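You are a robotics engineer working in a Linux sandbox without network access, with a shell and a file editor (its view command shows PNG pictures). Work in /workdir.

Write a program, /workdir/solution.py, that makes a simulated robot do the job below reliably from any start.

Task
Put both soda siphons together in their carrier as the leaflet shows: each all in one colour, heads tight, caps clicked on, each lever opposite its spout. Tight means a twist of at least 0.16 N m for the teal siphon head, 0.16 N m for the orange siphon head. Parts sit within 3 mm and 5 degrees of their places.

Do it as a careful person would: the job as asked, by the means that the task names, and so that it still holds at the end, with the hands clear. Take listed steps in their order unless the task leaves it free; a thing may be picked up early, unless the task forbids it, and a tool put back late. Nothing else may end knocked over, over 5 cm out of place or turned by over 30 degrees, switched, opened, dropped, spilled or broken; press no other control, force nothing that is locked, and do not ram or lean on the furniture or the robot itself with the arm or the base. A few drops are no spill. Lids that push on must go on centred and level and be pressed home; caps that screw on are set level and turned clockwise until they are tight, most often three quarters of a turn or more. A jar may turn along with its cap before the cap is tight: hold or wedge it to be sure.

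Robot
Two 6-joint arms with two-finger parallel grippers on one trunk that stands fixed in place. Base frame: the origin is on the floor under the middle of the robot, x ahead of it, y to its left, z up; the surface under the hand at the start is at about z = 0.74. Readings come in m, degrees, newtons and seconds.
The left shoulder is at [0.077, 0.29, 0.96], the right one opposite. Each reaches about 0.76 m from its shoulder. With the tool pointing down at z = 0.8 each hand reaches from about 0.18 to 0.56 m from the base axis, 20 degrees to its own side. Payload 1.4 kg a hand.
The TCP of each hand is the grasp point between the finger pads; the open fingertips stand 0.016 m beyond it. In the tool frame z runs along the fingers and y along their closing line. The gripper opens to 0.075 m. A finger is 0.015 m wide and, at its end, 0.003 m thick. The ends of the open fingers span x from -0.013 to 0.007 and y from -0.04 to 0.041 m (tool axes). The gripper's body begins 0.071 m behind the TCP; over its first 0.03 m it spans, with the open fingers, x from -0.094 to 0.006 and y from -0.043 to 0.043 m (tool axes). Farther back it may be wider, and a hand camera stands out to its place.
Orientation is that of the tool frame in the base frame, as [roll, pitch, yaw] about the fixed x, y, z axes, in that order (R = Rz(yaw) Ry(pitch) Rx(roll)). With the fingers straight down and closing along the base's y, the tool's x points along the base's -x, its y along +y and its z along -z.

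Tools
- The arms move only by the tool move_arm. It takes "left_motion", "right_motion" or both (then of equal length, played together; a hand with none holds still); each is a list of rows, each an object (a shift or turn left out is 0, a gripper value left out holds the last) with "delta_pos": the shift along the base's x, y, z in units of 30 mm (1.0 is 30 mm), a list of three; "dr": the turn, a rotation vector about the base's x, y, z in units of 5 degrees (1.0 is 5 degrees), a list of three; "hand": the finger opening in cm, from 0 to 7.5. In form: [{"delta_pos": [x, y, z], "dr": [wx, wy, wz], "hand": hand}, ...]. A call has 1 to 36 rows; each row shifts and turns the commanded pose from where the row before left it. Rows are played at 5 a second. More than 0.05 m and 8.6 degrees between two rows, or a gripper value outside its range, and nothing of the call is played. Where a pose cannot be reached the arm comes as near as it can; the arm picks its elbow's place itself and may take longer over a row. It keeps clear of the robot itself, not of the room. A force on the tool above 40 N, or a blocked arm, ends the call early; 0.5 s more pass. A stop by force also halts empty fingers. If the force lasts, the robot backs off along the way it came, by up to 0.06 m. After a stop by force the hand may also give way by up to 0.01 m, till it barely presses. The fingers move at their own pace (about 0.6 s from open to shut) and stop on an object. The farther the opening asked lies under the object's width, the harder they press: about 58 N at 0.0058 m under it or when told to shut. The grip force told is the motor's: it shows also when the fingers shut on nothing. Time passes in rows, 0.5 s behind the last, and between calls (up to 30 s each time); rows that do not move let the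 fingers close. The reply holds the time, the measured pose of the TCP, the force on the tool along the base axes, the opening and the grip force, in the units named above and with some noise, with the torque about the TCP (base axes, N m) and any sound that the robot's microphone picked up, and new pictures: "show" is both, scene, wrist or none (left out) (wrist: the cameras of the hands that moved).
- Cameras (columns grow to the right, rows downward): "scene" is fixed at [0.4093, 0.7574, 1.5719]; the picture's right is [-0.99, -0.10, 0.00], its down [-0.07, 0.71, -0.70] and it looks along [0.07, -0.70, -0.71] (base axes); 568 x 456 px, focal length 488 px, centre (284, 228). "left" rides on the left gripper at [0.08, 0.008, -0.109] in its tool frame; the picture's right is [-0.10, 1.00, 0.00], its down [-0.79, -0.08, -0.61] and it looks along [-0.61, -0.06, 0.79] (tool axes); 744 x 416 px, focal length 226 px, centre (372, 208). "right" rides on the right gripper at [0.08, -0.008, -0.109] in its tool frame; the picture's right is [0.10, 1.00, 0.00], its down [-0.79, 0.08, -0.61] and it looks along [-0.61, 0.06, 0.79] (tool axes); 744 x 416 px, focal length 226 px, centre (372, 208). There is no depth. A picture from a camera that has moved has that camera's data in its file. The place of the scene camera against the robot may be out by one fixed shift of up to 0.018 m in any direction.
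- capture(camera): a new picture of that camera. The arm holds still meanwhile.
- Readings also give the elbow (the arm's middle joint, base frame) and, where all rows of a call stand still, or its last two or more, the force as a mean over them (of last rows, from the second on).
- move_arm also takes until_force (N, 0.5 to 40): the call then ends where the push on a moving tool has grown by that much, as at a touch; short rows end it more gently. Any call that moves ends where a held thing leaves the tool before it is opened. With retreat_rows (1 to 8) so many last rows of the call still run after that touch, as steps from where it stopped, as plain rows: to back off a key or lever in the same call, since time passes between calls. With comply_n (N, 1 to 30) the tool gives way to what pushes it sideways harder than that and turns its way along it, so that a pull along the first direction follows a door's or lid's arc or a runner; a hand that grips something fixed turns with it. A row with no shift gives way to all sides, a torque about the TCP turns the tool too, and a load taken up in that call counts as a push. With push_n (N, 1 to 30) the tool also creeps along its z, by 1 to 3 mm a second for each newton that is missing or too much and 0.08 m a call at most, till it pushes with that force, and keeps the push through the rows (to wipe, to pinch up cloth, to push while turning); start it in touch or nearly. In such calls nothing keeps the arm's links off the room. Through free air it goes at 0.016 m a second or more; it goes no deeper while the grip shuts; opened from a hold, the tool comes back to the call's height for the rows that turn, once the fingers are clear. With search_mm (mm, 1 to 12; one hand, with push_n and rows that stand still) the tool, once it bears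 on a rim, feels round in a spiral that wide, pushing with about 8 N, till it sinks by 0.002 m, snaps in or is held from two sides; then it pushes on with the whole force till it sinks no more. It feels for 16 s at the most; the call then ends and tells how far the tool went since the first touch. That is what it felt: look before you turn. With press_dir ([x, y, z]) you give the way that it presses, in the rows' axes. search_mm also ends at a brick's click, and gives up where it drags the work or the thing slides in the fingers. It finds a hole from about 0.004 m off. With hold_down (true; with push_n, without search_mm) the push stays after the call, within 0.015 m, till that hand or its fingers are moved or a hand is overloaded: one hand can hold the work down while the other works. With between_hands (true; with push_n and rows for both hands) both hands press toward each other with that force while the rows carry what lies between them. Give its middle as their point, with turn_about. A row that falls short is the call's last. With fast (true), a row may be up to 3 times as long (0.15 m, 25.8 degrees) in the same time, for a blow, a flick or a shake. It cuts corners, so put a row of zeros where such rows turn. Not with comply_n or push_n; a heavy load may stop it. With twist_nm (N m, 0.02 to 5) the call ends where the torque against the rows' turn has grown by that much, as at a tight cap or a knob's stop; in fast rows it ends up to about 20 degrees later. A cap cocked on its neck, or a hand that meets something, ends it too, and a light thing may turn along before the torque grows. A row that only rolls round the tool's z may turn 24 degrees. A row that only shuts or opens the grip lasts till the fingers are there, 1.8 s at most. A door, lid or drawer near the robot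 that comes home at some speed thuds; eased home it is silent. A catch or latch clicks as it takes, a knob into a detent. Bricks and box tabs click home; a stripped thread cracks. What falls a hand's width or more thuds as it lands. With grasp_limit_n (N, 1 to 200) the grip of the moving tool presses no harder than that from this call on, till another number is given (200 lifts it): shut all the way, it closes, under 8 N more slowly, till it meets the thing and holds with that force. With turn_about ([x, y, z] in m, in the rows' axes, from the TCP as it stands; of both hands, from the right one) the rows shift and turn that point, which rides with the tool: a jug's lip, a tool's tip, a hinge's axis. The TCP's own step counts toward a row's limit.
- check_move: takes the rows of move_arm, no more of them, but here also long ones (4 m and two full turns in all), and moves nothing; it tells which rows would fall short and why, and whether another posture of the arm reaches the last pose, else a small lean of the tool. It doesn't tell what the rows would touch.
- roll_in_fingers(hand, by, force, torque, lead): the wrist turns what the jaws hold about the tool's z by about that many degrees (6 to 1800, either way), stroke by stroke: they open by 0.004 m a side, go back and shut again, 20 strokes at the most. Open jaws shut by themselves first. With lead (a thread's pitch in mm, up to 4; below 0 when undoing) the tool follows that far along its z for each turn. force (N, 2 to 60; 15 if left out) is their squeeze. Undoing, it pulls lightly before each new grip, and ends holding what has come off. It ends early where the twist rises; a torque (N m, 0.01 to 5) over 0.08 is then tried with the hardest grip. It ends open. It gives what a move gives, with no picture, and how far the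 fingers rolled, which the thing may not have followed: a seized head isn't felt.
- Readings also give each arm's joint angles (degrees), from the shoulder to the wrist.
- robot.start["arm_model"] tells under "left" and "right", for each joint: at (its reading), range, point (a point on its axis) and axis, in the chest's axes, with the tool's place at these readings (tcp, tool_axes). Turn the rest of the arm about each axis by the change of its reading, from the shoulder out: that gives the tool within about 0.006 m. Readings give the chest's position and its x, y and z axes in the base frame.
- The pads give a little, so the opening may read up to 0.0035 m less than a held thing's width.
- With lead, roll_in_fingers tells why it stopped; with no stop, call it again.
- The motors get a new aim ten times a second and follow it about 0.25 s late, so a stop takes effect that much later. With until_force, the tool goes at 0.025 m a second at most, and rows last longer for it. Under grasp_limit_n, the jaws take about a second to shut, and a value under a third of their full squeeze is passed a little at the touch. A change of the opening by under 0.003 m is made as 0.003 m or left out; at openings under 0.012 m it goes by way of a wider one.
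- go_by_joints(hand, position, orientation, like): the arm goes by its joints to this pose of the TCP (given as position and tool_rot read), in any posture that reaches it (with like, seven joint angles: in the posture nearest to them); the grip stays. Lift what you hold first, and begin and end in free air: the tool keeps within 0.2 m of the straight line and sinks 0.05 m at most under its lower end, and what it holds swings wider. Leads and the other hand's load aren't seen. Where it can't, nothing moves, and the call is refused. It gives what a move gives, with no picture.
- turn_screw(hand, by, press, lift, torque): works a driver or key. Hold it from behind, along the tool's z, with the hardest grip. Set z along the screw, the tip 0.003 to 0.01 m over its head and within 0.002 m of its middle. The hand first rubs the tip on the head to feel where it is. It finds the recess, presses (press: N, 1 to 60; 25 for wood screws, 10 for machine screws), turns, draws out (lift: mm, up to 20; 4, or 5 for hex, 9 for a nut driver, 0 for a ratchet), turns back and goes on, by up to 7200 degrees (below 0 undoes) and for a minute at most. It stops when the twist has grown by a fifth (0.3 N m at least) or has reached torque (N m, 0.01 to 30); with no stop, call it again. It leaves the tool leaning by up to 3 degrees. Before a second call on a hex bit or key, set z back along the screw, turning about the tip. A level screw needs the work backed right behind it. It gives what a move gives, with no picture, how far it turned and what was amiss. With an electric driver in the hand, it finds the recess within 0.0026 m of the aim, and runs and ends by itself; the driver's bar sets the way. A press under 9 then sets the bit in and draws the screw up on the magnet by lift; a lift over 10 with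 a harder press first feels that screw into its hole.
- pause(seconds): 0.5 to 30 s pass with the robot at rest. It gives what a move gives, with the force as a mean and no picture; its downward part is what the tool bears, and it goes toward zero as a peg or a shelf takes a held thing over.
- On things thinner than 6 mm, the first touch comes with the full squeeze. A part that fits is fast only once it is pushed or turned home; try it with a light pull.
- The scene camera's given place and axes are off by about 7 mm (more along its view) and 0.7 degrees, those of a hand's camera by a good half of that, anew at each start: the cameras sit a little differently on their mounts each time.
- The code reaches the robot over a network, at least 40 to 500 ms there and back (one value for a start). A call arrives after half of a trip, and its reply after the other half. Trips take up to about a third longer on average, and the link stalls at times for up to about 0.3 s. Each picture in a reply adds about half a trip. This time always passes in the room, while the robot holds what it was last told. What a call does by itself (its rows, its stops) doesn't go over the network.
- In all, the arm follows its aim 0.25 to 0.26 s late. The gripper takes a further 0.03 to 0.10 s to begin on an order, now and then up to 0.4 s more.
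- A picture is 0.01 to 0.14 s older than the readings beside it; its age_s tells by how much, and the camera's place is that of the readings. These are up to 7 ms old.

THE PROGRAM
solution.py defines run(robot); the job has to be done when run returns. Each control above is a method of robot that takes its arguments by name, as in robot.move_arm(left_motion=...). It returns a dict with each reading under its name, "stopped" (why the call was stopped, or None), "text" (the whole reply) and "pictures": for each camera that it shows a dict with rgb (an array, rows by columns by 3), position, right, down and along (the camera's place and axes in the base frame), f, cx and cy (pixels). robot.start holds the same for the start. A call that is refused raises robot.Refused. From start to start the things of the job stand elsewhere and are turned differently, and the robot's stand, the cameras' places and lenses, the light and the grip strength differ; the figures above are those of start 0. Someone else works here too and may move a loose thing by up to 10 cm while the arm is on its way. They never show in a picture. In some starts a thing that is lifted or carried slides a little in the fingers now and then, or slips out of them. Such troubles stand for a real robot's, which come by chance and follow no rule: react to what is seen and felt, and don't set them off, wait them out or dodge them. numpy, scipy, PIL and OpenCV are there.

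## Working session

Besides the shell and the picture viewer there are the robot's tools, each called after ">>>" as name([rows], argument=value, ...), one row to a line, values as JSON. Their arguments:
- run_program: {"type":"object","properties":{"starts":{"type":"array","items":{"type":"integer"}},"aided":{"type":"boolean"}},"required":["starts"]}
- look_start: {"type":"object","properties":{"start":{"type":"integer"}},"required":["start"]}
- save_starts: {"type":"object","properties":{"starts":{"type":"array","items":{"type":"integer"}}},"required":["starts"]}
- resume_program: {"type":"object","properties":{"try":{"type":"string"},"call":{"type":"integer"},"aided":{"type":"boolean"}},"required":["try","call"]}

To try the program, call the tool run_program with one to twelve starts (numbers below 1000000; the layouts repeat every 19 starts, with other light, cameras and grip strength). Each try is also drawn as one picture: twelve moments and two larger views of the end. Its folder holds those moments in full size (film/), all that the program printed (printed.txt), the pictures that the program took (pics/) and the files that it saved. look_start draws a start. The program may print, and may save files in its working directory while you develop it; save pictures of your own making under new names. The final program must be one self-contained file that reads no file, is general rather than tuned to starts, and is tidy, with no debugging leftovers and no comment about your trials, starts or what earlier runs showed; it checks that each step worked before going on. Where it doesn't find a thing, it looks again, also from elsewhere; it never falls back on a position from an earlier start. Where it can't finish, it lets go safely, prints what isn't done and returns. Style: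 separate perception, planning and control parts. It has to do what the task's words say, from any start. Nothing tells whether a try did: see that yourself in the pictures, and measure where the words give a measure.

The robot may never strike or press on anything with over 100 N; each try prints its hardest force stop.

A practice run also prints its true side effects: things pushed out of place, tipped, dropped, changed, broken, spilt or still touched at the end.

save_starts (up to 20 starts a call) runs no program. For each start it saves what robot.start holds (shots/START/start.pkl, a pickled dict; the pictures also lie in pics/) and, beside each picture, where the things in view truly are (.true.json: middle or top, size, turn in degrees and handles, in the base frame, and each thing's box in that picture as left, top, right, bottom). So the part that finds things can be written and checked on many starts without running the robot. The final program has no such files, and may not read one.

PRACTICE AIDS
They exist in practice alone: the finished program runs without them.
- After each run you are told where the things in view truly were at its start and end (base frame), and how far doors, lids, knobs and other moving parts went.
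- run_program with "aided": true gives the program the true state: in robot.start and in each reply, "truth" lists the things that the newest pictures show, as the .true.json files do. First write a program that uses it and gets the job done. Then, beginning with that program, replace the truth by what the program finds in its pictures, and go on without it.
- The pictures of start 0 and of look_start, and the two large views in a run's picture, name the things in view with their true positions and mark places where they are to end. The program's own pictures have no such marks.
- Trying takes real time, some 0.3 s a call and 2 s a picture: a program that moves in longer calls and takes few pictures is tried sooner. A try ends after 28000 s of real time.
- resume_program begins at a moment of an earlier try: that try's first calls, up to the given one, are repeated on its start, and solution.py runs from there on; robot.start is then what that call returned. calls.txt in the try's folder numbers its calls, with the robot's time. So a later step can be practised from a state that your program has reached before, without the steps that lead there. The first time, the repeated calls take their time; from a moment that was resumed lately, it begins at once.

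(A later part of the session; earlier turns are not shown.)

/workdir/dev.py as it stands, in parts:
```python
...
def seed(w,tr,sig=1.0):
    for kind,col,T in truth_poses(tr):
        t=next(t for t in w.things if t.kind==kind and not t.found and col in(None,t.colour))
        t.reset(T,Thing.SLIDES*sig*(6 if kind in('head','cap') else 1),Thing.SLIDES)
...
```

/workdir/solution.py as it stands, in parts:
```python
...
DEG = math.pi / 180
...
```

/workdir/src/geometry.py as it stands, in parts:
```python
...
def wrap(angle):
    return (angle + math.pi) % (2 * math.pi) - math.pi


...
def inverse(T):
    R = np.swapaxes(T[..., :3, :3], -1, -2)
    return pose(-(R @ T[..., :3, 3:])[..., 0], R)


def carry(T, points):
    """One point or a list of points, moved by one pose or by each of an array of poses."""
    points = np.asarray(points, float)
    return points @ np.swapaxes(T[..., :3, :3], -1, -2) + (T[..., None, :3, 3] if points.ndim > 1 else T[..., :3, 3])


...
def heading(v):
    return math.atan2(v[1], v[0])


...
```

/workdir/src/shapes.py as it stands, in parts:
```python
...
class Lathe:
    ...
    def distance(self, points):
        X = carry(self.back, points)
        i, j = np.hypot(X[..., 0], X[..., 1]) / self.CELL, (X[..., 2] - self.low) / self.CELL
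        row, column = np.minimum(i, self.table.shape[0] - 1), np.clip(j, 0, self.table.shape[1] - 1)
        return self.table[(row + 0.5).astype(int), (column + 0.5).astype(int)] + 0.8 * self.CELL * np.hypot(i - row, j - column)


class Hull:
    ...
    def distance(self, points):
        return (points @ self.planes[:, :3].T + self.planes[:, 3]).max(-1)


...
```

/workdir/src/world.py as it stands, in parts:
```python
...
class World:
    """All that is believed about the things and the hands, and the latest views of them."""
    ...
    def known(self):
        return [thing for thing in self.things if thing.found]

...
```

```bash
    POINT_NOISE, EDGE_BIAS, SHAPE_ERROR = 0.3, 0.2, six(0.12 * MM, 0.15 * DEG)

    def __init__(self, view, thing):
        self.view, self.thing = view, thing
        self.outline = outline = Outline(view, thing.shape, thing.T)
        if isinstance(thing, Finger) and len(outline):
            backdrop = sample(view.val, outline.across(np.array([10.0])))[:, 0]
            outline.keep(outline.rim & (outline.local[:, 2] > -0.044) & (backdrop > 110))

    def seek(self, P, narrowing):
        """Looks for the outline as far off as it may be. Returns the widest reach, in pixels."""
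        outline, T = self.outline, self.thing.T
        outline.pixels = self.view.project(carry(T, outline.local))[0]
        self.J = self.thing.jacobian() - self.view.camera.jacobian()
        slopes = outline.slopes(self.view, T)[1]
        spreads = np.sqrt(abs(((slopes @ (self.J @ P @ self.J.T)) * slopes).sum(1)))
        self.reach = np.clip(np.minimum(3 * spreads + 1, 18) * narrowing, 1.8, None)
        self.offsets, self.clear = outline.seek_edge(self.view, self.reach)
        wide = (self.reach > 5) & ~np.isin(outline.colours, GREYS)
        if wide.any():
            offsets, clear = outline.seek_colour(self.view, self.reach)
            self.offsets[wide], self.clear[wide] = offsets[wide], clear[wide]
        return self.reach.max()

    def evidence(self, sharpness):
        """Information on the thing's twist against the camera, and the pull on it, less what may be bias."""
        T = self.thing.T
        moved, slopes = self.outline.slopes(self.view, T)
        self.misses = self.offsets - moved
        weights = self.clear / (1 + (self.misses * sharpness / self.reach) ** 2) ** 2
        weights *= min(1, self.outline.spacing / 4) / (self.POINT_NOISE * np.maximum(1, self.reach / 3)) ** 2
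        A = np.column_stack([slopes, self.outline.rim])
        bias = np.diag([0] * 6 + [self.EDGE_BIAS])
        bias[:6, :6] = adjoint(pose(carry(T, self.outline.local.mean(0)))) * self.SHAPE_ERROR
        info, pull = A.T @ (A * weights[:, None]), A.T @ (weights * self.misses)
        lessen = np.linalg.inv(np.eye(7) + info @ bias @ bias.T)
        return (lessen @ info)[:6, :6], (lessen @ pull)[:6]

    def judge(self):
        """How long the visible rim is, and how much of it has the right colour inside and an edge on it."""
        outline = self.outline
        main = outline.rim & (outline.colours != 'steel')
        self.length = main.sum() * outline.spacing
        inside = outline.material(self.view, np.array([-3.0, -2, -1])).max(1) > 0.4
        self.coloured = inside[main].mean() if main.any() else 0
        self.edged = ((self.clear > 0.1) & (abs(self.misses) < 0.8))[main].mean() if main.any() else 0
        self.telling = self.length > 45
        self.agrees = self.edged > (0.3 if GREYS[0] in outline.colours else 0.55)


class World:
    """All that is believed about the things and the hands, and the latest views of them."""
    MEMORY = 12

    def __init__(self, reply):
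        self.belief = belief = Belief()
        self.hands = {side: Hand(belief, side, reply) for side in FEET}
        self.cameras = {side: hand.camera for side, hand in self.hands.items()}
        self.cameras['scene'] = Frame(belief, View(reply['pictures']['scene']).T, six(14 * MM, 0.6 * DEG))
        self.balances = {name: View(reply['pictures'][name]).balance for name in self.cameras}
        self.views, self.spare_frames = [], [Frame(belief) for _ in range(self.MEMORY)]
        self.leaflet, self.carrier, self.stand = (Thing(belief, *pair) for pair in
                                                  (('leaflet', 'paper'), ('carrier', 'wood'), ('stand', 'brown')))
        self.bottles, self.heads, self.caps = ([Thing(belief, kind, colour) for colour in ('teal', 'orange')]
                                               for kind in ('bottle', 'head', 'cap'))
        self.seals, self.pins, self.tubes = ([Thing(belief, *pair) for _ in range(2)] for pair in
                                             (('seal', 'red'), ('pin', 'brass'), ('tube', 'white')))
        self.things = [self.leaflet, self.carrier, *self.bottles, self.stand, *self.tubes, *self.heads, *self.caps,
                       *self.seals, *self.pins]

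    def known(self):
        return [thing for thing in self.things if thing.found]

    def other(self, hand):
        return next(other for other in self.hands.values() if other is not hand)

    def load_of(self, hand):
        return next((thing for thing in self.known() if thing.parent is hand), None)

    def view_of(self, name, picture):
        view = View(picture, self.balances[name])
        view.name, view.camera, view.T, view.robot_cover = name, self.cameras[name], self.cameras[name].T, None
        return view

    def robot_bodies(self, view):
        if view.robot_cover is not None:
            return view.robot_bodies
        return [body for side, hand in self.hands.items() for body in hand.bodies()
                if side != view.name or body[0] in (PALM, *FINGERS.values())]

    def remember(self, view):
        """Notes with a view where the camera and the robot were, so that it can be searched later."""
        frame = self.spare_frames.pop() if self.spare_frames else self.views.pop(0).camera
        frame.take_over(view.camera)
        view.camera, view.T, view.robot_bodies = frame, frame.T, self.robot_bodies(view)
        view.robot_cover = np.zeros(view.size[::-1], np.uint8)
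        for shape, T, _ in view.robot_bodies:
            view.paint(view.robot_cover, shape.solids, T)
        self.views.append(view)

    def sightings(self, view, things):
        sightings = [Sighting(view, thing) for thing in things]
        bodies = [(thing.shape, thing.T, MM) for thing in self.known()] + self.robot_bodies(view)
        if any(isinstance(thing, Finger) for thing in things):
            bodies = [(shape, T, 0) for shape, T, _ in bodies]
        drop_hidden(view, [sighting.outline for sighting in sightings], bodies)
        return [sighting for sighting in sightings if len(sighting.outline) > 5]

    def fit(self, view, things, prior=None):
        """Moves the belief till the outlines of the things lie on the picture's edges."""
        belief = self.belief
        prior = belief.x.copy() if prior is None else prior
        narrowing, reach, sightings = 1.0, math.inf, []
        while reach > 1.8:
            view.T = view.camera.T
            if reach > 4:
                sightings = self.sightings(view, things)
            if not sightings:
                return {}
            reach = max(sighting.seek(belief.P, narrowing) for sighting in sightings)
            narrowing *= 0.55
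            J = np.vstack([sighting.J for sighting in sightings])
            for sharpness in (1.5, 2.5, 3):
                infos, pulls = zip(*(sighting.evidence(sharpness) for sighting in sightings))
                P = belief.weigh(prior, J, block_diag(*infos), np.concatenate(pulls))
                view.T = view.camera.T
        belief.P = P
        for sighting in sightings:
            sighting.judge()
        return {sighting.thing: sighting for sighting in sightings}

    def aim(self, view, things):
        """Fits a camera whose direction is still rough: first tries turns of it for the best overlap of colours."""
        prior = self.belief.x.copy()
        steps = np.arange(-10, 10.1, 1.25) * DEG
        turns = np.array(list(itertools.product(steps, steps, steps[::4] * 0.8)))
        scores = np.zeros(len(turns))
        view.T = view.camera.T
        for thing in things:
            points = carry(thing.T, thing.shape.skin[::len(thing.shape.skin) // 60])
            seen = carry(pose(R=Rotation.from_rotvec(-turns).as_matrix()) @ inverse(view.T), points)
            pixels = view.centre + view.f * seen[..., :2] / np.maximum(seen[..., 2:], 1e-3)
            blurred = cv2.GaussianBlur(view.mask(thing.colour), (0, 0), 2) * (thing.colour not in GREYS)
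            scores += (sample(blurred, pixels) * view.shows(pixels, seen[..., 2])).sum(1)
        best = turns[np.argmax(scores - 0.03 * (norm(turns, axis=1) / DEG) ** 2)]
        info = np.eye(3) / (0.3 * DEG) ** 2
        self.belief.weigh(prior, view.camera.jacobian()[3:], info, info @ view.T[:3, :3] @ best)
        return self.fit(view, things, prior)

    def track(self, view, things=None):
        """Fits a view. A thing that isn't where it was is sought nearby, and else left out and marked as missed."""
        belief = self.belief
        things = [thing for thing in things or self.known() if thing is not self.leaflet]
        rough = view.camera.doubt(self.carrier, view.T[:3, 3])[3:].max() > DEG
        x, P, moved, absent = belief.x.copy(), belief.P.copy(), [], []
        while True:
            belief.x, belief.P = x.copy(), P.copy()
            for thing in moved:
                thing.loosen(5 * thing.play)
            sightings = (self.aim if rough else self.fit)(view, [thing for thing in things if thing not in absent])
            amiss = [thing for thing, sighting in sightings.items() if not sighting.agrees]
            if not amiss:
                break
            absent += [sightings[thing] and thing for thing in amiss if thing in moved or not sightings[thing].telling]
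            for thing in amiss:
                thing.missed |= thing in moved and sightings[thing].telling
            moved = [thing for thing in moved + amiss if thing not in absent]
        for thing, sighting in sightings.items():
            thing.missed &= not sighting.telling
        return sightings
EOF
python3 - <<'EOF'
import os
os.chdir('/workdir')
def sub(fn,a,b,cnt=1):
    s=open(fn).read()
    assert a in s,(fn,a)
    open(fn,'w').write(s.replace(a,b,cnt))
sub('src/world.py',"[sightings[thing] and thing for thing in amiss","[thing for thing in amiss")
sub('src/find.py','''        self.world, self.views = world, views
''','''        self.world, self.views = world, views
        for view in views:
            view.T = view.camera.T
''')
sub('src/find.py',"for lean, spins in RESTS[thing.kind]:","for lean, spins in RESTS[thing.kind][:None if thing.upset else 1]:")
sub('src/find.py',"RESTS[thing.kind][-1][1]","dict(RESTS[thing.kind])[90]")
sub('src/parts.py',"'head': [(0, None), (90, [72, -72])]","'head': [(90, [75, -75]), (0, None)]")
sub('src/parts.py',"# How a part can rest on the table: its lean","# How a part can rest on the table, the usual way first: its lean")
EOF
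cat > src/plan.py <<'EOF'
# ======================================================================================
# Planning: free space
# ======================================================================================

PARKED = np.array([0, -20, 105, 55, 0, 0]) * DEG
PARKED_YAW = {'left': 25 * DEG, 'right': -25 * DEG}


def balls(points, radius):
    return np.column_stack([points, np.full(len(points), radius)])


# The arm as balls (middle, radius); parts far from the fingertips are given some room to spare.
LINK_BALLS = [(joint, balls(np.linspace(a, b, 2 + int(norm(np.subtract(b, a)) / 35)) * MM, (radius + 8) * MM))
              for joint, a, b, radius in RODS]
BODY_BALLS = balls(thin_out(np.vstack([PALM.skin, CAMERA_BODY.skin]), 0.018), 9 * MM)
FINGER_SKIN = FINGERS[1].skin
FINGER_BALLS = np.vstack([balls(thin_out(FINGER_SKIN[FINGER_SKIN[:, 2] > -0.015], 0.004), 0),
                          balls(thin_out(FINGER_SKIN[FINGER_SKIN[:, 2] <= -0.015], 0.012), 3 * MM)])


def hand_balls(gap):
    finger = FINGER_BALLS + (0, gap / 2, 0, 0)
    return np.vstack([BODY_BALLS, finger, finger * (1, -1, 1, 1)])


def room_distance(points):
    """The distance to the table, the wall and the robot's own stand."""
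    x, y, z = np.moveaxis(points, -1, 0)
    stand = np.max([x - 0.17, abs(y) - 0.45, z - 0.885], 0)
    return np.min([z - TABLE, y - TABLE_Y[0] + 0.02, stand, np.hypot(x + 0.07, y) - 0.06], 0)


def obstacles_for(world, hand, but=()):
    """The things that a hand doesn't carry, as (shape, pose, margin)."""
    return [(thing.shape, thing.T, 0.01 if thing is world.leaflet else 0) for thing in world.known()
            if thing not in but and not thing.rides_on(hand)]


def clearance(hand, readings, gap, obstacles, load=None):
    """How far the arm and its load keep from everything at each of these readings, up to 4 cm."""
    on_tool = hand_balls(gap)
    if load is not None:
        on_tool = np.vstack([on_tool, balls(carry(inverse(hand.T) @ load.T, thin_out(load.shape.skin, 0.008)), 0)])
    frames, groups = hand.frames(readings), [*LINK_BALLS, (6, on_tool)]
    points = np.concatenate([carry(frames[:, joint], own[:, :3]) for joint, own in groups], 1)
    radii = np.broadcast_to(np.concatenate([own[:, 3] for _, own in groups]), points.shape[:2])
    gaps = np.minimum(room_distance(points) - radii, 0.04)
    for shape, T, margin in obstacles:
        offsets = points - carry(T, shape.middle)
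        near = np.einsum('...i,...i', offsets, offsets) < (shape.radius + margin + radii + gaps) ** 2
        if near.any():
            gaps[near] = np.minimum(gaps[near], shape.distance(carry(inverse(T), points[near])) - radii[near] - margin)
    return gaps.min(1)


def strain(readings):
    """How awkward postures are; infinite out of reach."""
    room = np.nan_to_num(np.minimum(readings - JOINT_LOW, JOINT_HIGH - readings), nan=0.0)
    cost = (np.maximum(1 - room / (25 * DEG), 0) ** 2).sum(-1) * 2 + (readings[..., 4] / (80 * DEG)) ** 2
    return np.where(room.min(-1) > 3 * DEG, cost, np.inf)


def span(a, b):
    """About how far the hand travels between two postures."""
    return norm((b - a) * (0.55, 0.55, 0.45, 0.27, 0.22, 0.12), axis=-1)


def find_route(world, hand, goal, gap):
    """Postures that lead from the present one to the goal by free straight lines, or None."""
    obstacles, load = obstacles_for(world, hand) + world.other(hand).bodies(), world.load_of(hand)
    ends = np.array([hand.reading, goal])
    at_ends = clearance(hand, ends, gap, obstacles, load)

    def free(a, b):
        path = np.linspace(a, b, 2 + int(span(a, b) / 0.012))
        need = np.minimum((at_ends[:, None] - 2 * MM + 0.2 * span(ends[:, None], path)).min(0), 0.025)
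        return (clearance(hand, path, gap, obstacles, load) >= need).all()

    tools = hand.frames(ends)[:, 6]
    inward = unit((hand.foot.T[:3, 3] - tools[:, :3, 3]) * (1, 1, 0))
    nodes = np.vstack([ends, *(hand.readings_for(pose(back * inward + up * UP) @ tools)
                               for up in (0.04, 0.1, 0.18) for back in (0, 0.08, 0.18)),
                       *(ends - (0, lift * DEG, 0, 0, 0, 0) for lift in (12, 30))])
    for extra in (0, 60):
        wild = np.random.default_rng(0).normal((ends.mean(0) + PARKED) / 2, 25 * DEG, (extra, 6))
        nodes = np.vstack([nodes, wild])
        nodes = np.vstack([ends, nodes[2:][np.isfinite(strain(nodes[2:]))]])
        lengths, checked = span(nodes[:, None], nodes) + 0.05, set()
        while True:
            distances, before = dijkstra(lengths, indices=1, return_predecessors=True)
            if np.isinf(distances[0]):
                break
            chain = [0]
            while chain[-1] != 1:
                chain.append(before[chain[-1]])
            blocked = next((pair for pair in zip(chain, chain[1:])
                            if pair not in checked and (checked.add(pair) or not free(*nodes[list(pair)]))), None)
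            if blocked is None:
                return nodes[chain[1:]]
            lengths[blocked] = lengths[blocked[::-1]] = np.inf
    return None


def find_viewpoint(world, hand, points, across=None, also_clear=(), nearest=0.19, jitter=0.0):
    """A posture from which the hand's camera has the points in plain sight, best square to the direction `across`."""
    target, mount = points.mean(0), inverse(hand.T) @ hand.camera.T
    bearing, drop, distance, aside = np.array(list(itertools.product(
        np.arange(-120, 121, 12) * DEG, np.array([15, 27, 40, 55, 70]) * DEG, nearest * np.array([1, 1.25, 1.6, 2.1]),
        np.array([-30, 0, 30]) * DEG))).T
    sights = np.column_stack([np.cos(bearing) * np.cos(drop), np.sin(bearing) * np.cos(drop), -np.sin(drop)])
    tools = tool_pose(target - distance[:, None] * sights, bearing + aside, 75 * DEG - drop) @ pose(-mount[:3, 3])
    readings = hand.readings_for(tools)
    costs = strain(readings) / 2 + 2 * distance / nearest + span(hand.reading, readings) + abs(aside) / 2 + drop
    costs += np.random.default_rng(len(world.views) + int(1e6 * abs(target[0]))).normal(0, jitter, len(costs))
    if across is not None:
        costs += 6 * (sights @ across) ** 2
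    bodies = obstacles_for(world, hand) + world.other(hand).bodies()
    for k in np.argsort(costs)[:min(300, np.isfinite(costs).sum())]:
        eye = (tools[k] @ mount)[:3, 3]
        hidden = np.any([shape.hides(carry(inverse(T), points), carry(inverse(T), eye), margin) for shape, T, margin in bodies], 0)
        if hidden.mean() < 0.3 and clearance(hand, readings[[k]], hand.gap, bodies + list(also_clear))[0] > 0.02:
            return readings[k]
    return None


# ======================================================================================
# Planning: grasps, and places to take hold anew
# ======================================================================================

# Bands to grip, the better one first: the heights that the fingers keep between, the width, and
# the z on the pads at which the part's axis passes (all in mm).
BANDS = {'bottle': [(118, 137, 31.4, 3)], 'seal': [(6, 15, 27, 10)], 'tube': [(128, 142, 18, 9), (95, 126, 8, 12)],
         'head': [(40, 50, 33, 9), (6, 29, 41.4, 6)], 'pin': [(21, 32, 15.6, 10)], 'cap': [(4, 22, 33.6, 6)]}
SPINS, LEANS = np.arange(0, 360, 15) * DEG, np.arange(-180, 180, 7.5) * DEG
OPENING = 0.016


@functools.cache
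def grasps_of(kind):
    """The ways to hold a kind of part: the tool's poses in the part's frame, the widths and what each costs."""
    shape, grasps = part_shape(kind, ''), []
    tip = np.array([(FINGER_NEAR, 0, 16), (-4.4, 0, 16), (-9.7, 0, 12), (-16, 0, 3)]) * MM
    for (rank, band), lean in itertools.product(enumerate(BANDS[kind]), LEANS):
        low, high, width, depth = np.multiply(band, MM)
        G = tool_pose((0, 0, 0), 0, lean) @ shift(MM, 0, -depth)
        heights = carry(G, tip)[:, 2]
        G = shift(z=low - heights.min() if abs(lean) < 91 * DEG else high - heights.max()) @ G
        axis = np.outer(np.arange(low, high, MM / 2), UP)
        touch = (FINGERS[1].distance(carry(inverse(G), axis) + (0, MM, 0)) < 0).sum() * MM / 2
        spun = turn('z', SPINS[:1 if kind in ROUND else None]) @ G
        hand = np.vstack([hand_balls(width + 0.004), hand_balls(width + OPENING)[len(BODY_BALLS):]])
        gaps = (shape.distance(carry(spun, hand[:, :3])) - hand[:, 3]).min(1)
        metal = np.min([solid.distance(carry(spun, hand[:, :3])).min(1) for solid in shape.solids[1:]] + [np.ones(len(spun))], 0)
        if touch > 3.5 * MM:
            costs = 0.5 * rank + 3 * MM / touch + np.maximum(1 - metal / 0.008, 0) ** 2
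            grasps += [(T, width, cost) for T, gap, cost in zip(spun, gaps, costs) if gap > 1.2 * MM]
    return [np.array(column) for column in zip(*grasps)]


def free_spots(world, part):
    """Places on the table, within easy reach, with room for a part and a hand around it."""
    spots = np.array(list(itertools.product(np.arange(0.3, 0.53, 0.025), np.arange(-0.5, 0.51, 0.025), [TABLE + 0.01])))
    room = np.min([thing.shape.distance(carry(inverse(thing.T), spots)) for thing in world.known() if thing is not part], 0)
    chosen = []
    for k in np.argsort(-np.minimum(room, 0.12) + 0.01 * abs(spots[:, 1])):
        if room[k] > part.shape.radius / 2 + 0.035 and all(norm(spots[k] - other) > 0.07 for other in chosen):
            chosen.append(spots[k])
    return chosen


class Leg:
    """One hand at one place of a part: the part's pose, the tool's pose on it, and the width there."""

    def __init__(self, hand, place, grasp, width, rise, at_goal):
        self.hand, self.place, self.grasp, self.width, self.rise, self.at_goal = hand, place, grasp, width, rise, at_goal

    @property
    def tool(self):
        return self.place @ self.grasp


class Transfer:
    """The ways to bring a part from where it is (station 0) to its goal (station 1), perhaps by stations on the table."""
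    REGRASP = 4.0

    def __init__(self, world, part, goals, rises, by_table):
        self.world, self.part, self.hands = world, part, list(world.hands.values())
        self.grasps, self.widths, grasp_costs = grasps_of(part.kind)
        self.held = None
        if part.parent in self.hands:
            self.grasps = np.concatenate([self.grasps, [inverse(part.T) @ part.parent.T]])
            self.widths, grasp_costs = np.append(self.widths, part.parent.gap), np.append(grasp_costs, 0)
            self.held = 2 * (len(self.grasps) - 1) + self.hands.index(part.parent)
        alike = turn('z', SPINS[:None if part.kind in ROUND else 1])
        stations = [(part.T @ alike)[:None if self.held is None else 0], goals] + (self.table_stations(alike) if by_table else [])
        self.places, self.stations = np.concatenate(stations), np.repeat(range(len(stations)), [len(own) for own in stations])
        self.rises = np.append(rises, np.full(len(stations) - 2, 0.045))[self.stations]

        ups = self.places[:, 2, :3]
        slant, pitch = ups @ self.grasps[:, :3, 1].T, ups @ self.grasps[:, :3, 2].T
        camera_low = self.places[:, 2, 3:] + ups @ carry(self.grasps, (0.1, 0, -0.097)).T
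        place, grasp = np.nonzero((abs(slant) < 0.2) & (pitch < 0.1) & (camera_low > TABLE + 0.005))
        costs = grasp_costs[grasp] / 2 + 10 * slant[place, grasp] ** 2 + 0.4 * (1 + pitch[place, grasp])
        costs = np.column_stack([costs + self.strains(hand, place, grasp) for hand in self.hands])
        edge, side = np.nonzero(np.isfinite(costs))
        self.place, self.hold, self.cost = place[edge], 2 * grasp[edge] + side, costs[edge, side]
        self.station, self.checked = self.stations[self.place], np.zeros(len(edge), bool)

    def table_stations(self, alike):
        part, rests = self.part, []
        for lean, spins in RESTS[part.kind]:
            if lean == 0 or lean < 180 and (part.kind in ('head', 'tube') or part.T[2, 2] < 0.5 and part.upset):
                yaws = SPINS[:1] if lean == 0 and part.kind in ROUND else SPINS[::2]
                rests += [turn('z', yaw) @ resting(part.shape, lean, spin) for spin in spins or [0] for yaw in yaws]
        return [shift(*spot[:2]) @ rest @ alike for spot in free_spots(self.world, part) for rest in rests]

    def strains(self, hand, place, grasp):
        tools = self.places[place] @ self.grasps[grasp]
        costs = strain(hand.readings_for(tools))
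        near = np.isfinite(costs)
        costs[near] += strain(hand.readings_for(shift(z=self.rises[place[near]]) @ tools[near]))
        return costs / 2

    def leg(self, edge):
        place, (grasp, side) = self.place[edge], divmod(self.hold[edge], 2)
        return Leg(self.hands[side], self.places[place], self.grasps[grasp], self.widths[grasp], self.rises[place], self.station[edge] == 1)

    def check(self, edge):
        """Adds to an edge's cost for how near the hand comes to things on its way down and up."""
        leg = self.leg(edge)
        readings = leg.hand.readings_for(shift(z=np.linspace(0.004, leg.rise, 4)) @ leg.tool)
        obstacles = obstacles_for(self.world, leg.hand, [self.part])
        room = min(clearance(leg.hand, readings, leg.width + OPENING, obstacles + [(self.part.shape, leg.place, -0.003)]))
        self.cost[edge] += 3 * max(1 - room / 0.008, 0) ** 2 if room > 0.002 else np.inf
        self.checked[edge] = True

    def best_leg(self):
        """What to do next on the cheapest way: where to take the part, or where to put it if it is held."""
        while True:
            left = np.full(self.stations.max() + 2, np.inf)
            left[1] = 0
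            for _ in range(4):
                putting, onward = self.cost + left[self.station], np.full(2 * len(self.grasps), np.inf)
                np.minimum.at(onward, self.hold, putting)
                taking = np.where(self.hold == self.held, np.inf, self.cost + onward[self.hold] + self.REGRASP)
                np.minimum.at(left, self.station, taking)
            chain, options = [], np.nonzero(self.station == 0 if self.held is None else self.hold == self.held)[0]
            holding = self.held is not None
            while not (chain and self.station[chain[-1]] == 1):
                totals = (self.cost + left[self.station] if holding else taking)[options]
                if not np.isfinite(totals).any() or len(chain) > 10:
                    return None
                chain.append(options[totals.argmin()])
                if not self.checked[chain[-1]]:
                    ranked = options[np.argsort(totals)[:np.isfinite(totals).sum()]]
                    for edge in ranked[~self.checked[ranked]][:6]:
                        self.check(edge)
                    break
                options = np.nonzero(self.station == self.station[chain[-1]] if holding else self.hold == self.hold[chain[-1]])[0]
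                holding = not holding
            else:
                self.chain, self.total = chain, sum(self.cost[chain])
                return self.leg(chain[0])


def next_leg(world, part, goals, rises):
    """The next leg of a part's way; straight to the goal unless that is too awkward."""
    direct = Transfer(world, part, goals, rises, False)
    leg = direct.best_leg()
    if leg is not None and direct.total < Transfer.REGRASP + 2:
        return leg
    return Transfer(world, part, goals, rises, True).best_leg()
EOF
cat > t7.py <<'EOF'
exec(open('/workdir/dev.py').read())
SEAT={'seal':(.148,.035),'tube':(.033,.15),'head':(.138,.06),'pin':(.1715,.045),'cap':(.188,.04)}
for k in map(int,sys.argv[1:]):
    st=pickle.load(open(f'shots/{k}/start.pkl','rb'));t0=time.time()
    TR={}
    for n in('scene','left','right'):
        for t in json.load(open(f'shots/{k}/pics/000_{n}.true.json'))['things']: TR[t['name'],tuple(t['centre'])]=t
    w=World(st);seed(w,TR.values())
    if not w.leaflet.found:
        V=[w.view_of(n,st['pictures'][n]) for n in w.cameras]
        for v in V: w.remember(v)
        w.leaflet.reset(Finder(w,V).leaflet_pose(),np.zeros(6),Thing.SLIDES)
    out=[]
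    for group in (w.bottles,w.seals,w.tubes,w.heads,w.pins,w.caps):
        if group[0].kind in('seal','tube','pin'): group.sort(key=lambda t:-t.T[1,3])
        for i,part in enumerate(group):
            B=w.carrier.T@shift(0,POCKET_Y*(1-2*i),POCKET_FLOOR)
            h,rise=SEAT.get(part.kind,(0,.06))
            G=B@shift(z=h)@turn('z',math.pi)
            goals=G[None] if part.kind=='cap' else G@turn('z',SPINS)
            if not part.found: out.append(f'{part.kind}?');part.reset(G,np.zeros(6),Thing.FIXED);continue
            rises=({'tube':.075,'bottle':.06}.get(part.kind,.045),rise)
            t1=time.time()
            T=Transfer(w,part,goals,rises,False);leg=T.best_leg()
            if leg is None or T.total>6: T=Transfer(w,part,goals,rises,True);leg=T.best_leg()
            if leg is None: out.append(f'{part.kind}:NONE!!');part.reset(G,np.zeros(6),Thing.FIXED);continue
            legs=[T.leg(e) for e in T.chain]
            out.append(f'{part.kind}:'+''.join(l.hand.side[0].upper()+f'{math.degrees(math.acos(-l.grasp[2,2])):.0f}' for l in legs[::2])+f'({T.total:.1f}'+(f',{time.time()-t1:.0f}s)' if time.time()-t1>2 else ')'))
            part.reset(G,np.zeros(6),Thing.FIXED)
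    print(k,f'{time.time()-t0:.0f}s',' '.join(out),flush=True)
EOF
python3 t7.py 0 1 2
```

```text
0 6s bottle:L30(0.3) bottle:L45(0.4) seal:L30(0.5) seal:R38(0.6) tube:L52(1.2) tube:R52(1.2) head:R113L52(2.0) head:NONE!! pin:L38(1.0) pin:R38(1.0) cap:R38L38(1.3) cap:R0R38(0.6)
1 2s bottle:L30(0.3) bottle:L38(0.3) seal:L30(0.6) seal:L38(0.6) tube:L68(1.3) tube:L68(1.3) head:L90(1.8) head:R75(1.1) pin:L38(1.0) pin:L45(1.1) cap:L38(0.4) cap:L45(0.7)
2 2s bottle:R38(0.4) bottle:L60(0.6) seal:R38(0.6) seal:R30(0.6) tube:R52(1.2) tube:R45(1.1) head:R83(1.0) head:R82(5.1) pin:R38(1.2) pin:R30(1.0) cap:R45(2.1) cap:R30(0.4)
```

```bash
cd /workdir && (python3 t7.py 3 4 5 6 7 8 9 10 > /tmp/a.txt & python3 t7.py 11 12 13 14 15 16 17 18 > /tmp/b.txt; wait; cat /tmp/a.txt /tmp/b.txt)
```

```text
3 6s bottle:L38(0.3) bottle:L45(0.4) seal:L38(0.6) seal:R45(1.1) tube:L52(1.2) tube:R68(1.3) head:R105L52(2.0,2s) head:NONE!! pin:L45(1.1) pin:R52(1.1) cap:L45(0.5) cap:R0L45(1.2)
4 2s bottle:L38(0.3) bottle:L52(0.5) seal:L38(0.6) seal:R30(0.5) tube:L52(1.2) tube:R45(1.1) head:R90(1.2) head:R60(1.5) pin:L45(1.1) pin:L52(1.1) cap:L38(1.2) cap:R30(0.7)
5 3s bottle:L38(0.4) bottle:L45(0.4) seal:L38(0.6) seal:L45(0.6) tube:L52(1.2) tube:R68(1.3) head:R83(1.1) head:R83(1.0) pin:L45(1.1) pin:R52(1.1) cap:NONE!! cap:L30L45(1.7)
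6 2s bottle:L38(0.4) bottle:R23(0.2) seal:R23(0.5) seal:R30(0.5) tube:R38(1.0) tube:R38(1.1) head:R60(1.0) head:R83(1.8) pin:R30(1.0) pin:R23(0.8) cap:R23(0.9) cap:R30(1.7)
7 2s bottle:L45(0.4) bottle:R52(0.5) seal:R38(0.6) seal:R30(0.5) tube:R52(1.2) tube:R45(1.1) head:R83(1.1) head:R60(1.0) pin:R45(1.1) pin:R30(1.0) cap:R45(1.2) cap:R38R30(1.2)
8 4s bottle:L30(0.3) bottle:L38(0.3) seal:L30(0.6) seal:L38(0.6) tube:L45(1.1) tube:L52(1.2) head:R90(1.2) head:NONE!! pin:L38(1.0) pin:L45(1.1) cap:R15L38(0.6) cap:R38L45(2.0)
9 4s bottle:L38(0.3) bottle:L45(0.4) seal:L38(0.6) seal:L45(0.6) tube:L52(1.2) tube:L68(1.3) head:NONE!! head:R75L52(1.5) pin:L45(1.1) pin:R52(1.8) cap:L45(0.6) cap:R0L45(1.2)
10 3s bottle:R45(0.4) bottle:R60(0.6) seal:L45(0.8) seal:R45(0.6) tube:R68(1.3) tube:R52(1.2) head:NONE!! head:R83(1.0) pin:L52(1.1) pin:R45(1.1) cap:R45(0.9) cap:R45(2.5)
11 4s bottle:R30(0.3) bottle:L52(0.5) seal:R30(0.5) seal:R23(0.5) tube:R45(1.1) tube:R38(1.0) head:R45(1.6) head:R67(1.6) pin:R38(1.0) pin:R23(0.9) cap:R0R38(0.5) cap:R8R23(0.5)
12 5s bottle:L38(0.3) bottle:L45(0.4) seal:L38(0.6) seal:L45(0.7) tube:L52(1.2) tube:L68(1.3) head:NONE!! head:R135L52(3.3) pin:L45(1.1) pin:L52(1.1) cap:R0L45(0.6) cap:L15L45(1.5)
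13 4s bottle:L45(0.4) bottle:L60(0.6) seal:L45(0.6) seal:R38(1.0) tube:R68(1.3) tube:R52(1.2) head:R60(1.0) head:NONE!! pin:L52(1.1) pin:R45(1.3) cap:R30L45(1.0) cap:R30R45(1.2)
14 4s bottle:R52(0.6) bottle:L75(0.8) seal:R45(0.6) seal:R38(0.6) tube:R52(1.2) tube:R52(1.2) head:R67L60(1.5) head:R60(1.2) pin:R45(1.1) pin:R38(1.0) cap:R45(0.8) cap:NONE!!
15 4s bottle:NONE!! bottle:NONE!! seal:NONE!! seal:NONE!! tube:NONE!! tube:NONE!! head:NONE!! head:NONE!! pin:NONE!! pin:NONE!! cap:NONE!! cap:NONE!!
16 5s bottle:L38(0.4) bottle:R45(0.4) seal:L45(0.6) seal:R45(0.6) tube:L68(1.3) tube:R60(1.3) head:R90R60(1.5) head:NONE!! pin:L45(1.1) pin:L52(1.3) cap:R0L45(0.6) cap:R45R45(2.9)
17 2s bottle:L30(0.3) bottle:R38(0.4) seal:R30(0.5) seal:R23(0.5) tube:R45(1.1) tube:R38(1.0) head:R83(1.8) head:R83(1.1) pin:R38(1.0) pin:R23(0.9) cap:R38(0.5) cap:R23(0.3)
18 3s bottle:R52(0.5) bottle:L75(0.8) seal:R45(0.6) seal:R30(0.7) tube:R52(1.3) tube:R52(1.2) head:NONE!! head:R83(1.0) pin:NONE!! pin:R38(1.0) cap:R0R45(0.6) cap:R38(0.4)
```

```bash
cd /workdir && cat > t8.py <<'EOF'
exec(open('/workdir/dev.py').read())
def world_of(k):
    st=pickle.load(open(f'shots/{k}/start.pkl','rb'))
    TR={}
    for n in('scene','left','right'):
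        for t in json.load(open(f'shots/{k}/pics/000_{n}.true.json'))['things']: TR[t['name'],tuple(t['centre'])]=t
    w=World(st);seed(w,TR.values());return w,st
if __name__=='__main__':
  for k,name in((0,'orange head'),(3,'orange head'),(5,'teal cap'),(8,'orange head'),(9,'teal head'),(10,'teal head'),(12,'teal head'),(13,'orange head'),(14,'orange cap'),(16,'orange head'),(18,'teal head'),(18,'brass pin'),(15,'wood carrier')):
    w,st=world_of(k)
    for t in w.things:
        if t.name==name:
            top=heading(t.T[:3,2]) if t.kind=='head' else heading(-t.T[:3,0]);b=heading(t.T[:3,3]-FEET['right'])
            near=sorted((min(o.shape.distance(carry(inverse(o.T)@t.T,t.shape.skin)))*1000,o.name) for o in w.known() if o is not t)[:2]
            print(k,name,t.found,t.T[:3,3],'r',round(norm((t.T[:3,3]-FEET['right'])[:2]),2),'top rel',round(wrap(top-b)/DEG),[(round(a),b) for a,b in near])
EOF
python3 t8.py
```

```text
0 orange head True [ 0.66 -0.33  0.76] r 0.6 top rel -65 [(48, 'teal head'), (79, 'brass pin')]
3 orange head True [ 0.77 -0.21  0.76] r 0.72 top rel 44 [(70, 'red seal'), (106, 'wood carrier')]
5 teal cap True [ 0.63 -0.15  0.74] r 0.59 top rel -33 [(79, 'wood carrier'), (92, 'brown stand')]
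8 orange head True [ 0.65 -0.03  0.76] r 0.65 top rel 66 [(27, 'wood carrier'), (74, 'orange cap')]
9 teal head True [ 0.64 -0.29  0.76] r 0.58 top rel 104 [(60, 'orange head'), (63, 'brown stand')]
10 teal head True [ 0.78 -0.32  0.76] r 0.72 top rel -146 [(104, 'wood carrier'), (159, 'white tube')]
12 teal head True [ 0.66 -0.11  0.76] r 0.63 top rel -112 [(56, 'wood carrier'), (80, 'brown stand')]
13 orange head True [ 0.77 -0.19  0.76] r 0.71 top rel 160 [(53, 'wood carrier'), (60, 'teal cap')]
14 orange cap True [ 0.75 -0.52  0.74] r 0.73 top rel 72 [(161, 'brown stand'), (207, 'white tube')]
16 orange head True [ 0.62 -0.31  0.76] r 0.56 top rel -84 [(32, 'brown stand'), (65, 'white tube')]
18 teal head True [ 0.64 -0.54  0.76] r 0.63 top rel 114 [(100, 'orange cap'), (119, 'brass pin')]
18 brass pin True [ 0.71 -0.13  0.74] r 0.68 top rel 151 [(50, 'wood carrier'), (154, 'orange bottle')]
18 brass pin True [ 0.57 -0.34  0.74] r 0.52 top rel -57 [(75, 'brown stand'), (82, 'wood carrier')]
15 wood carrier False [0. 0. 0.] r 0.31 top rel 79 [(480, 'teal cap'), (610, 'red seal')]
```

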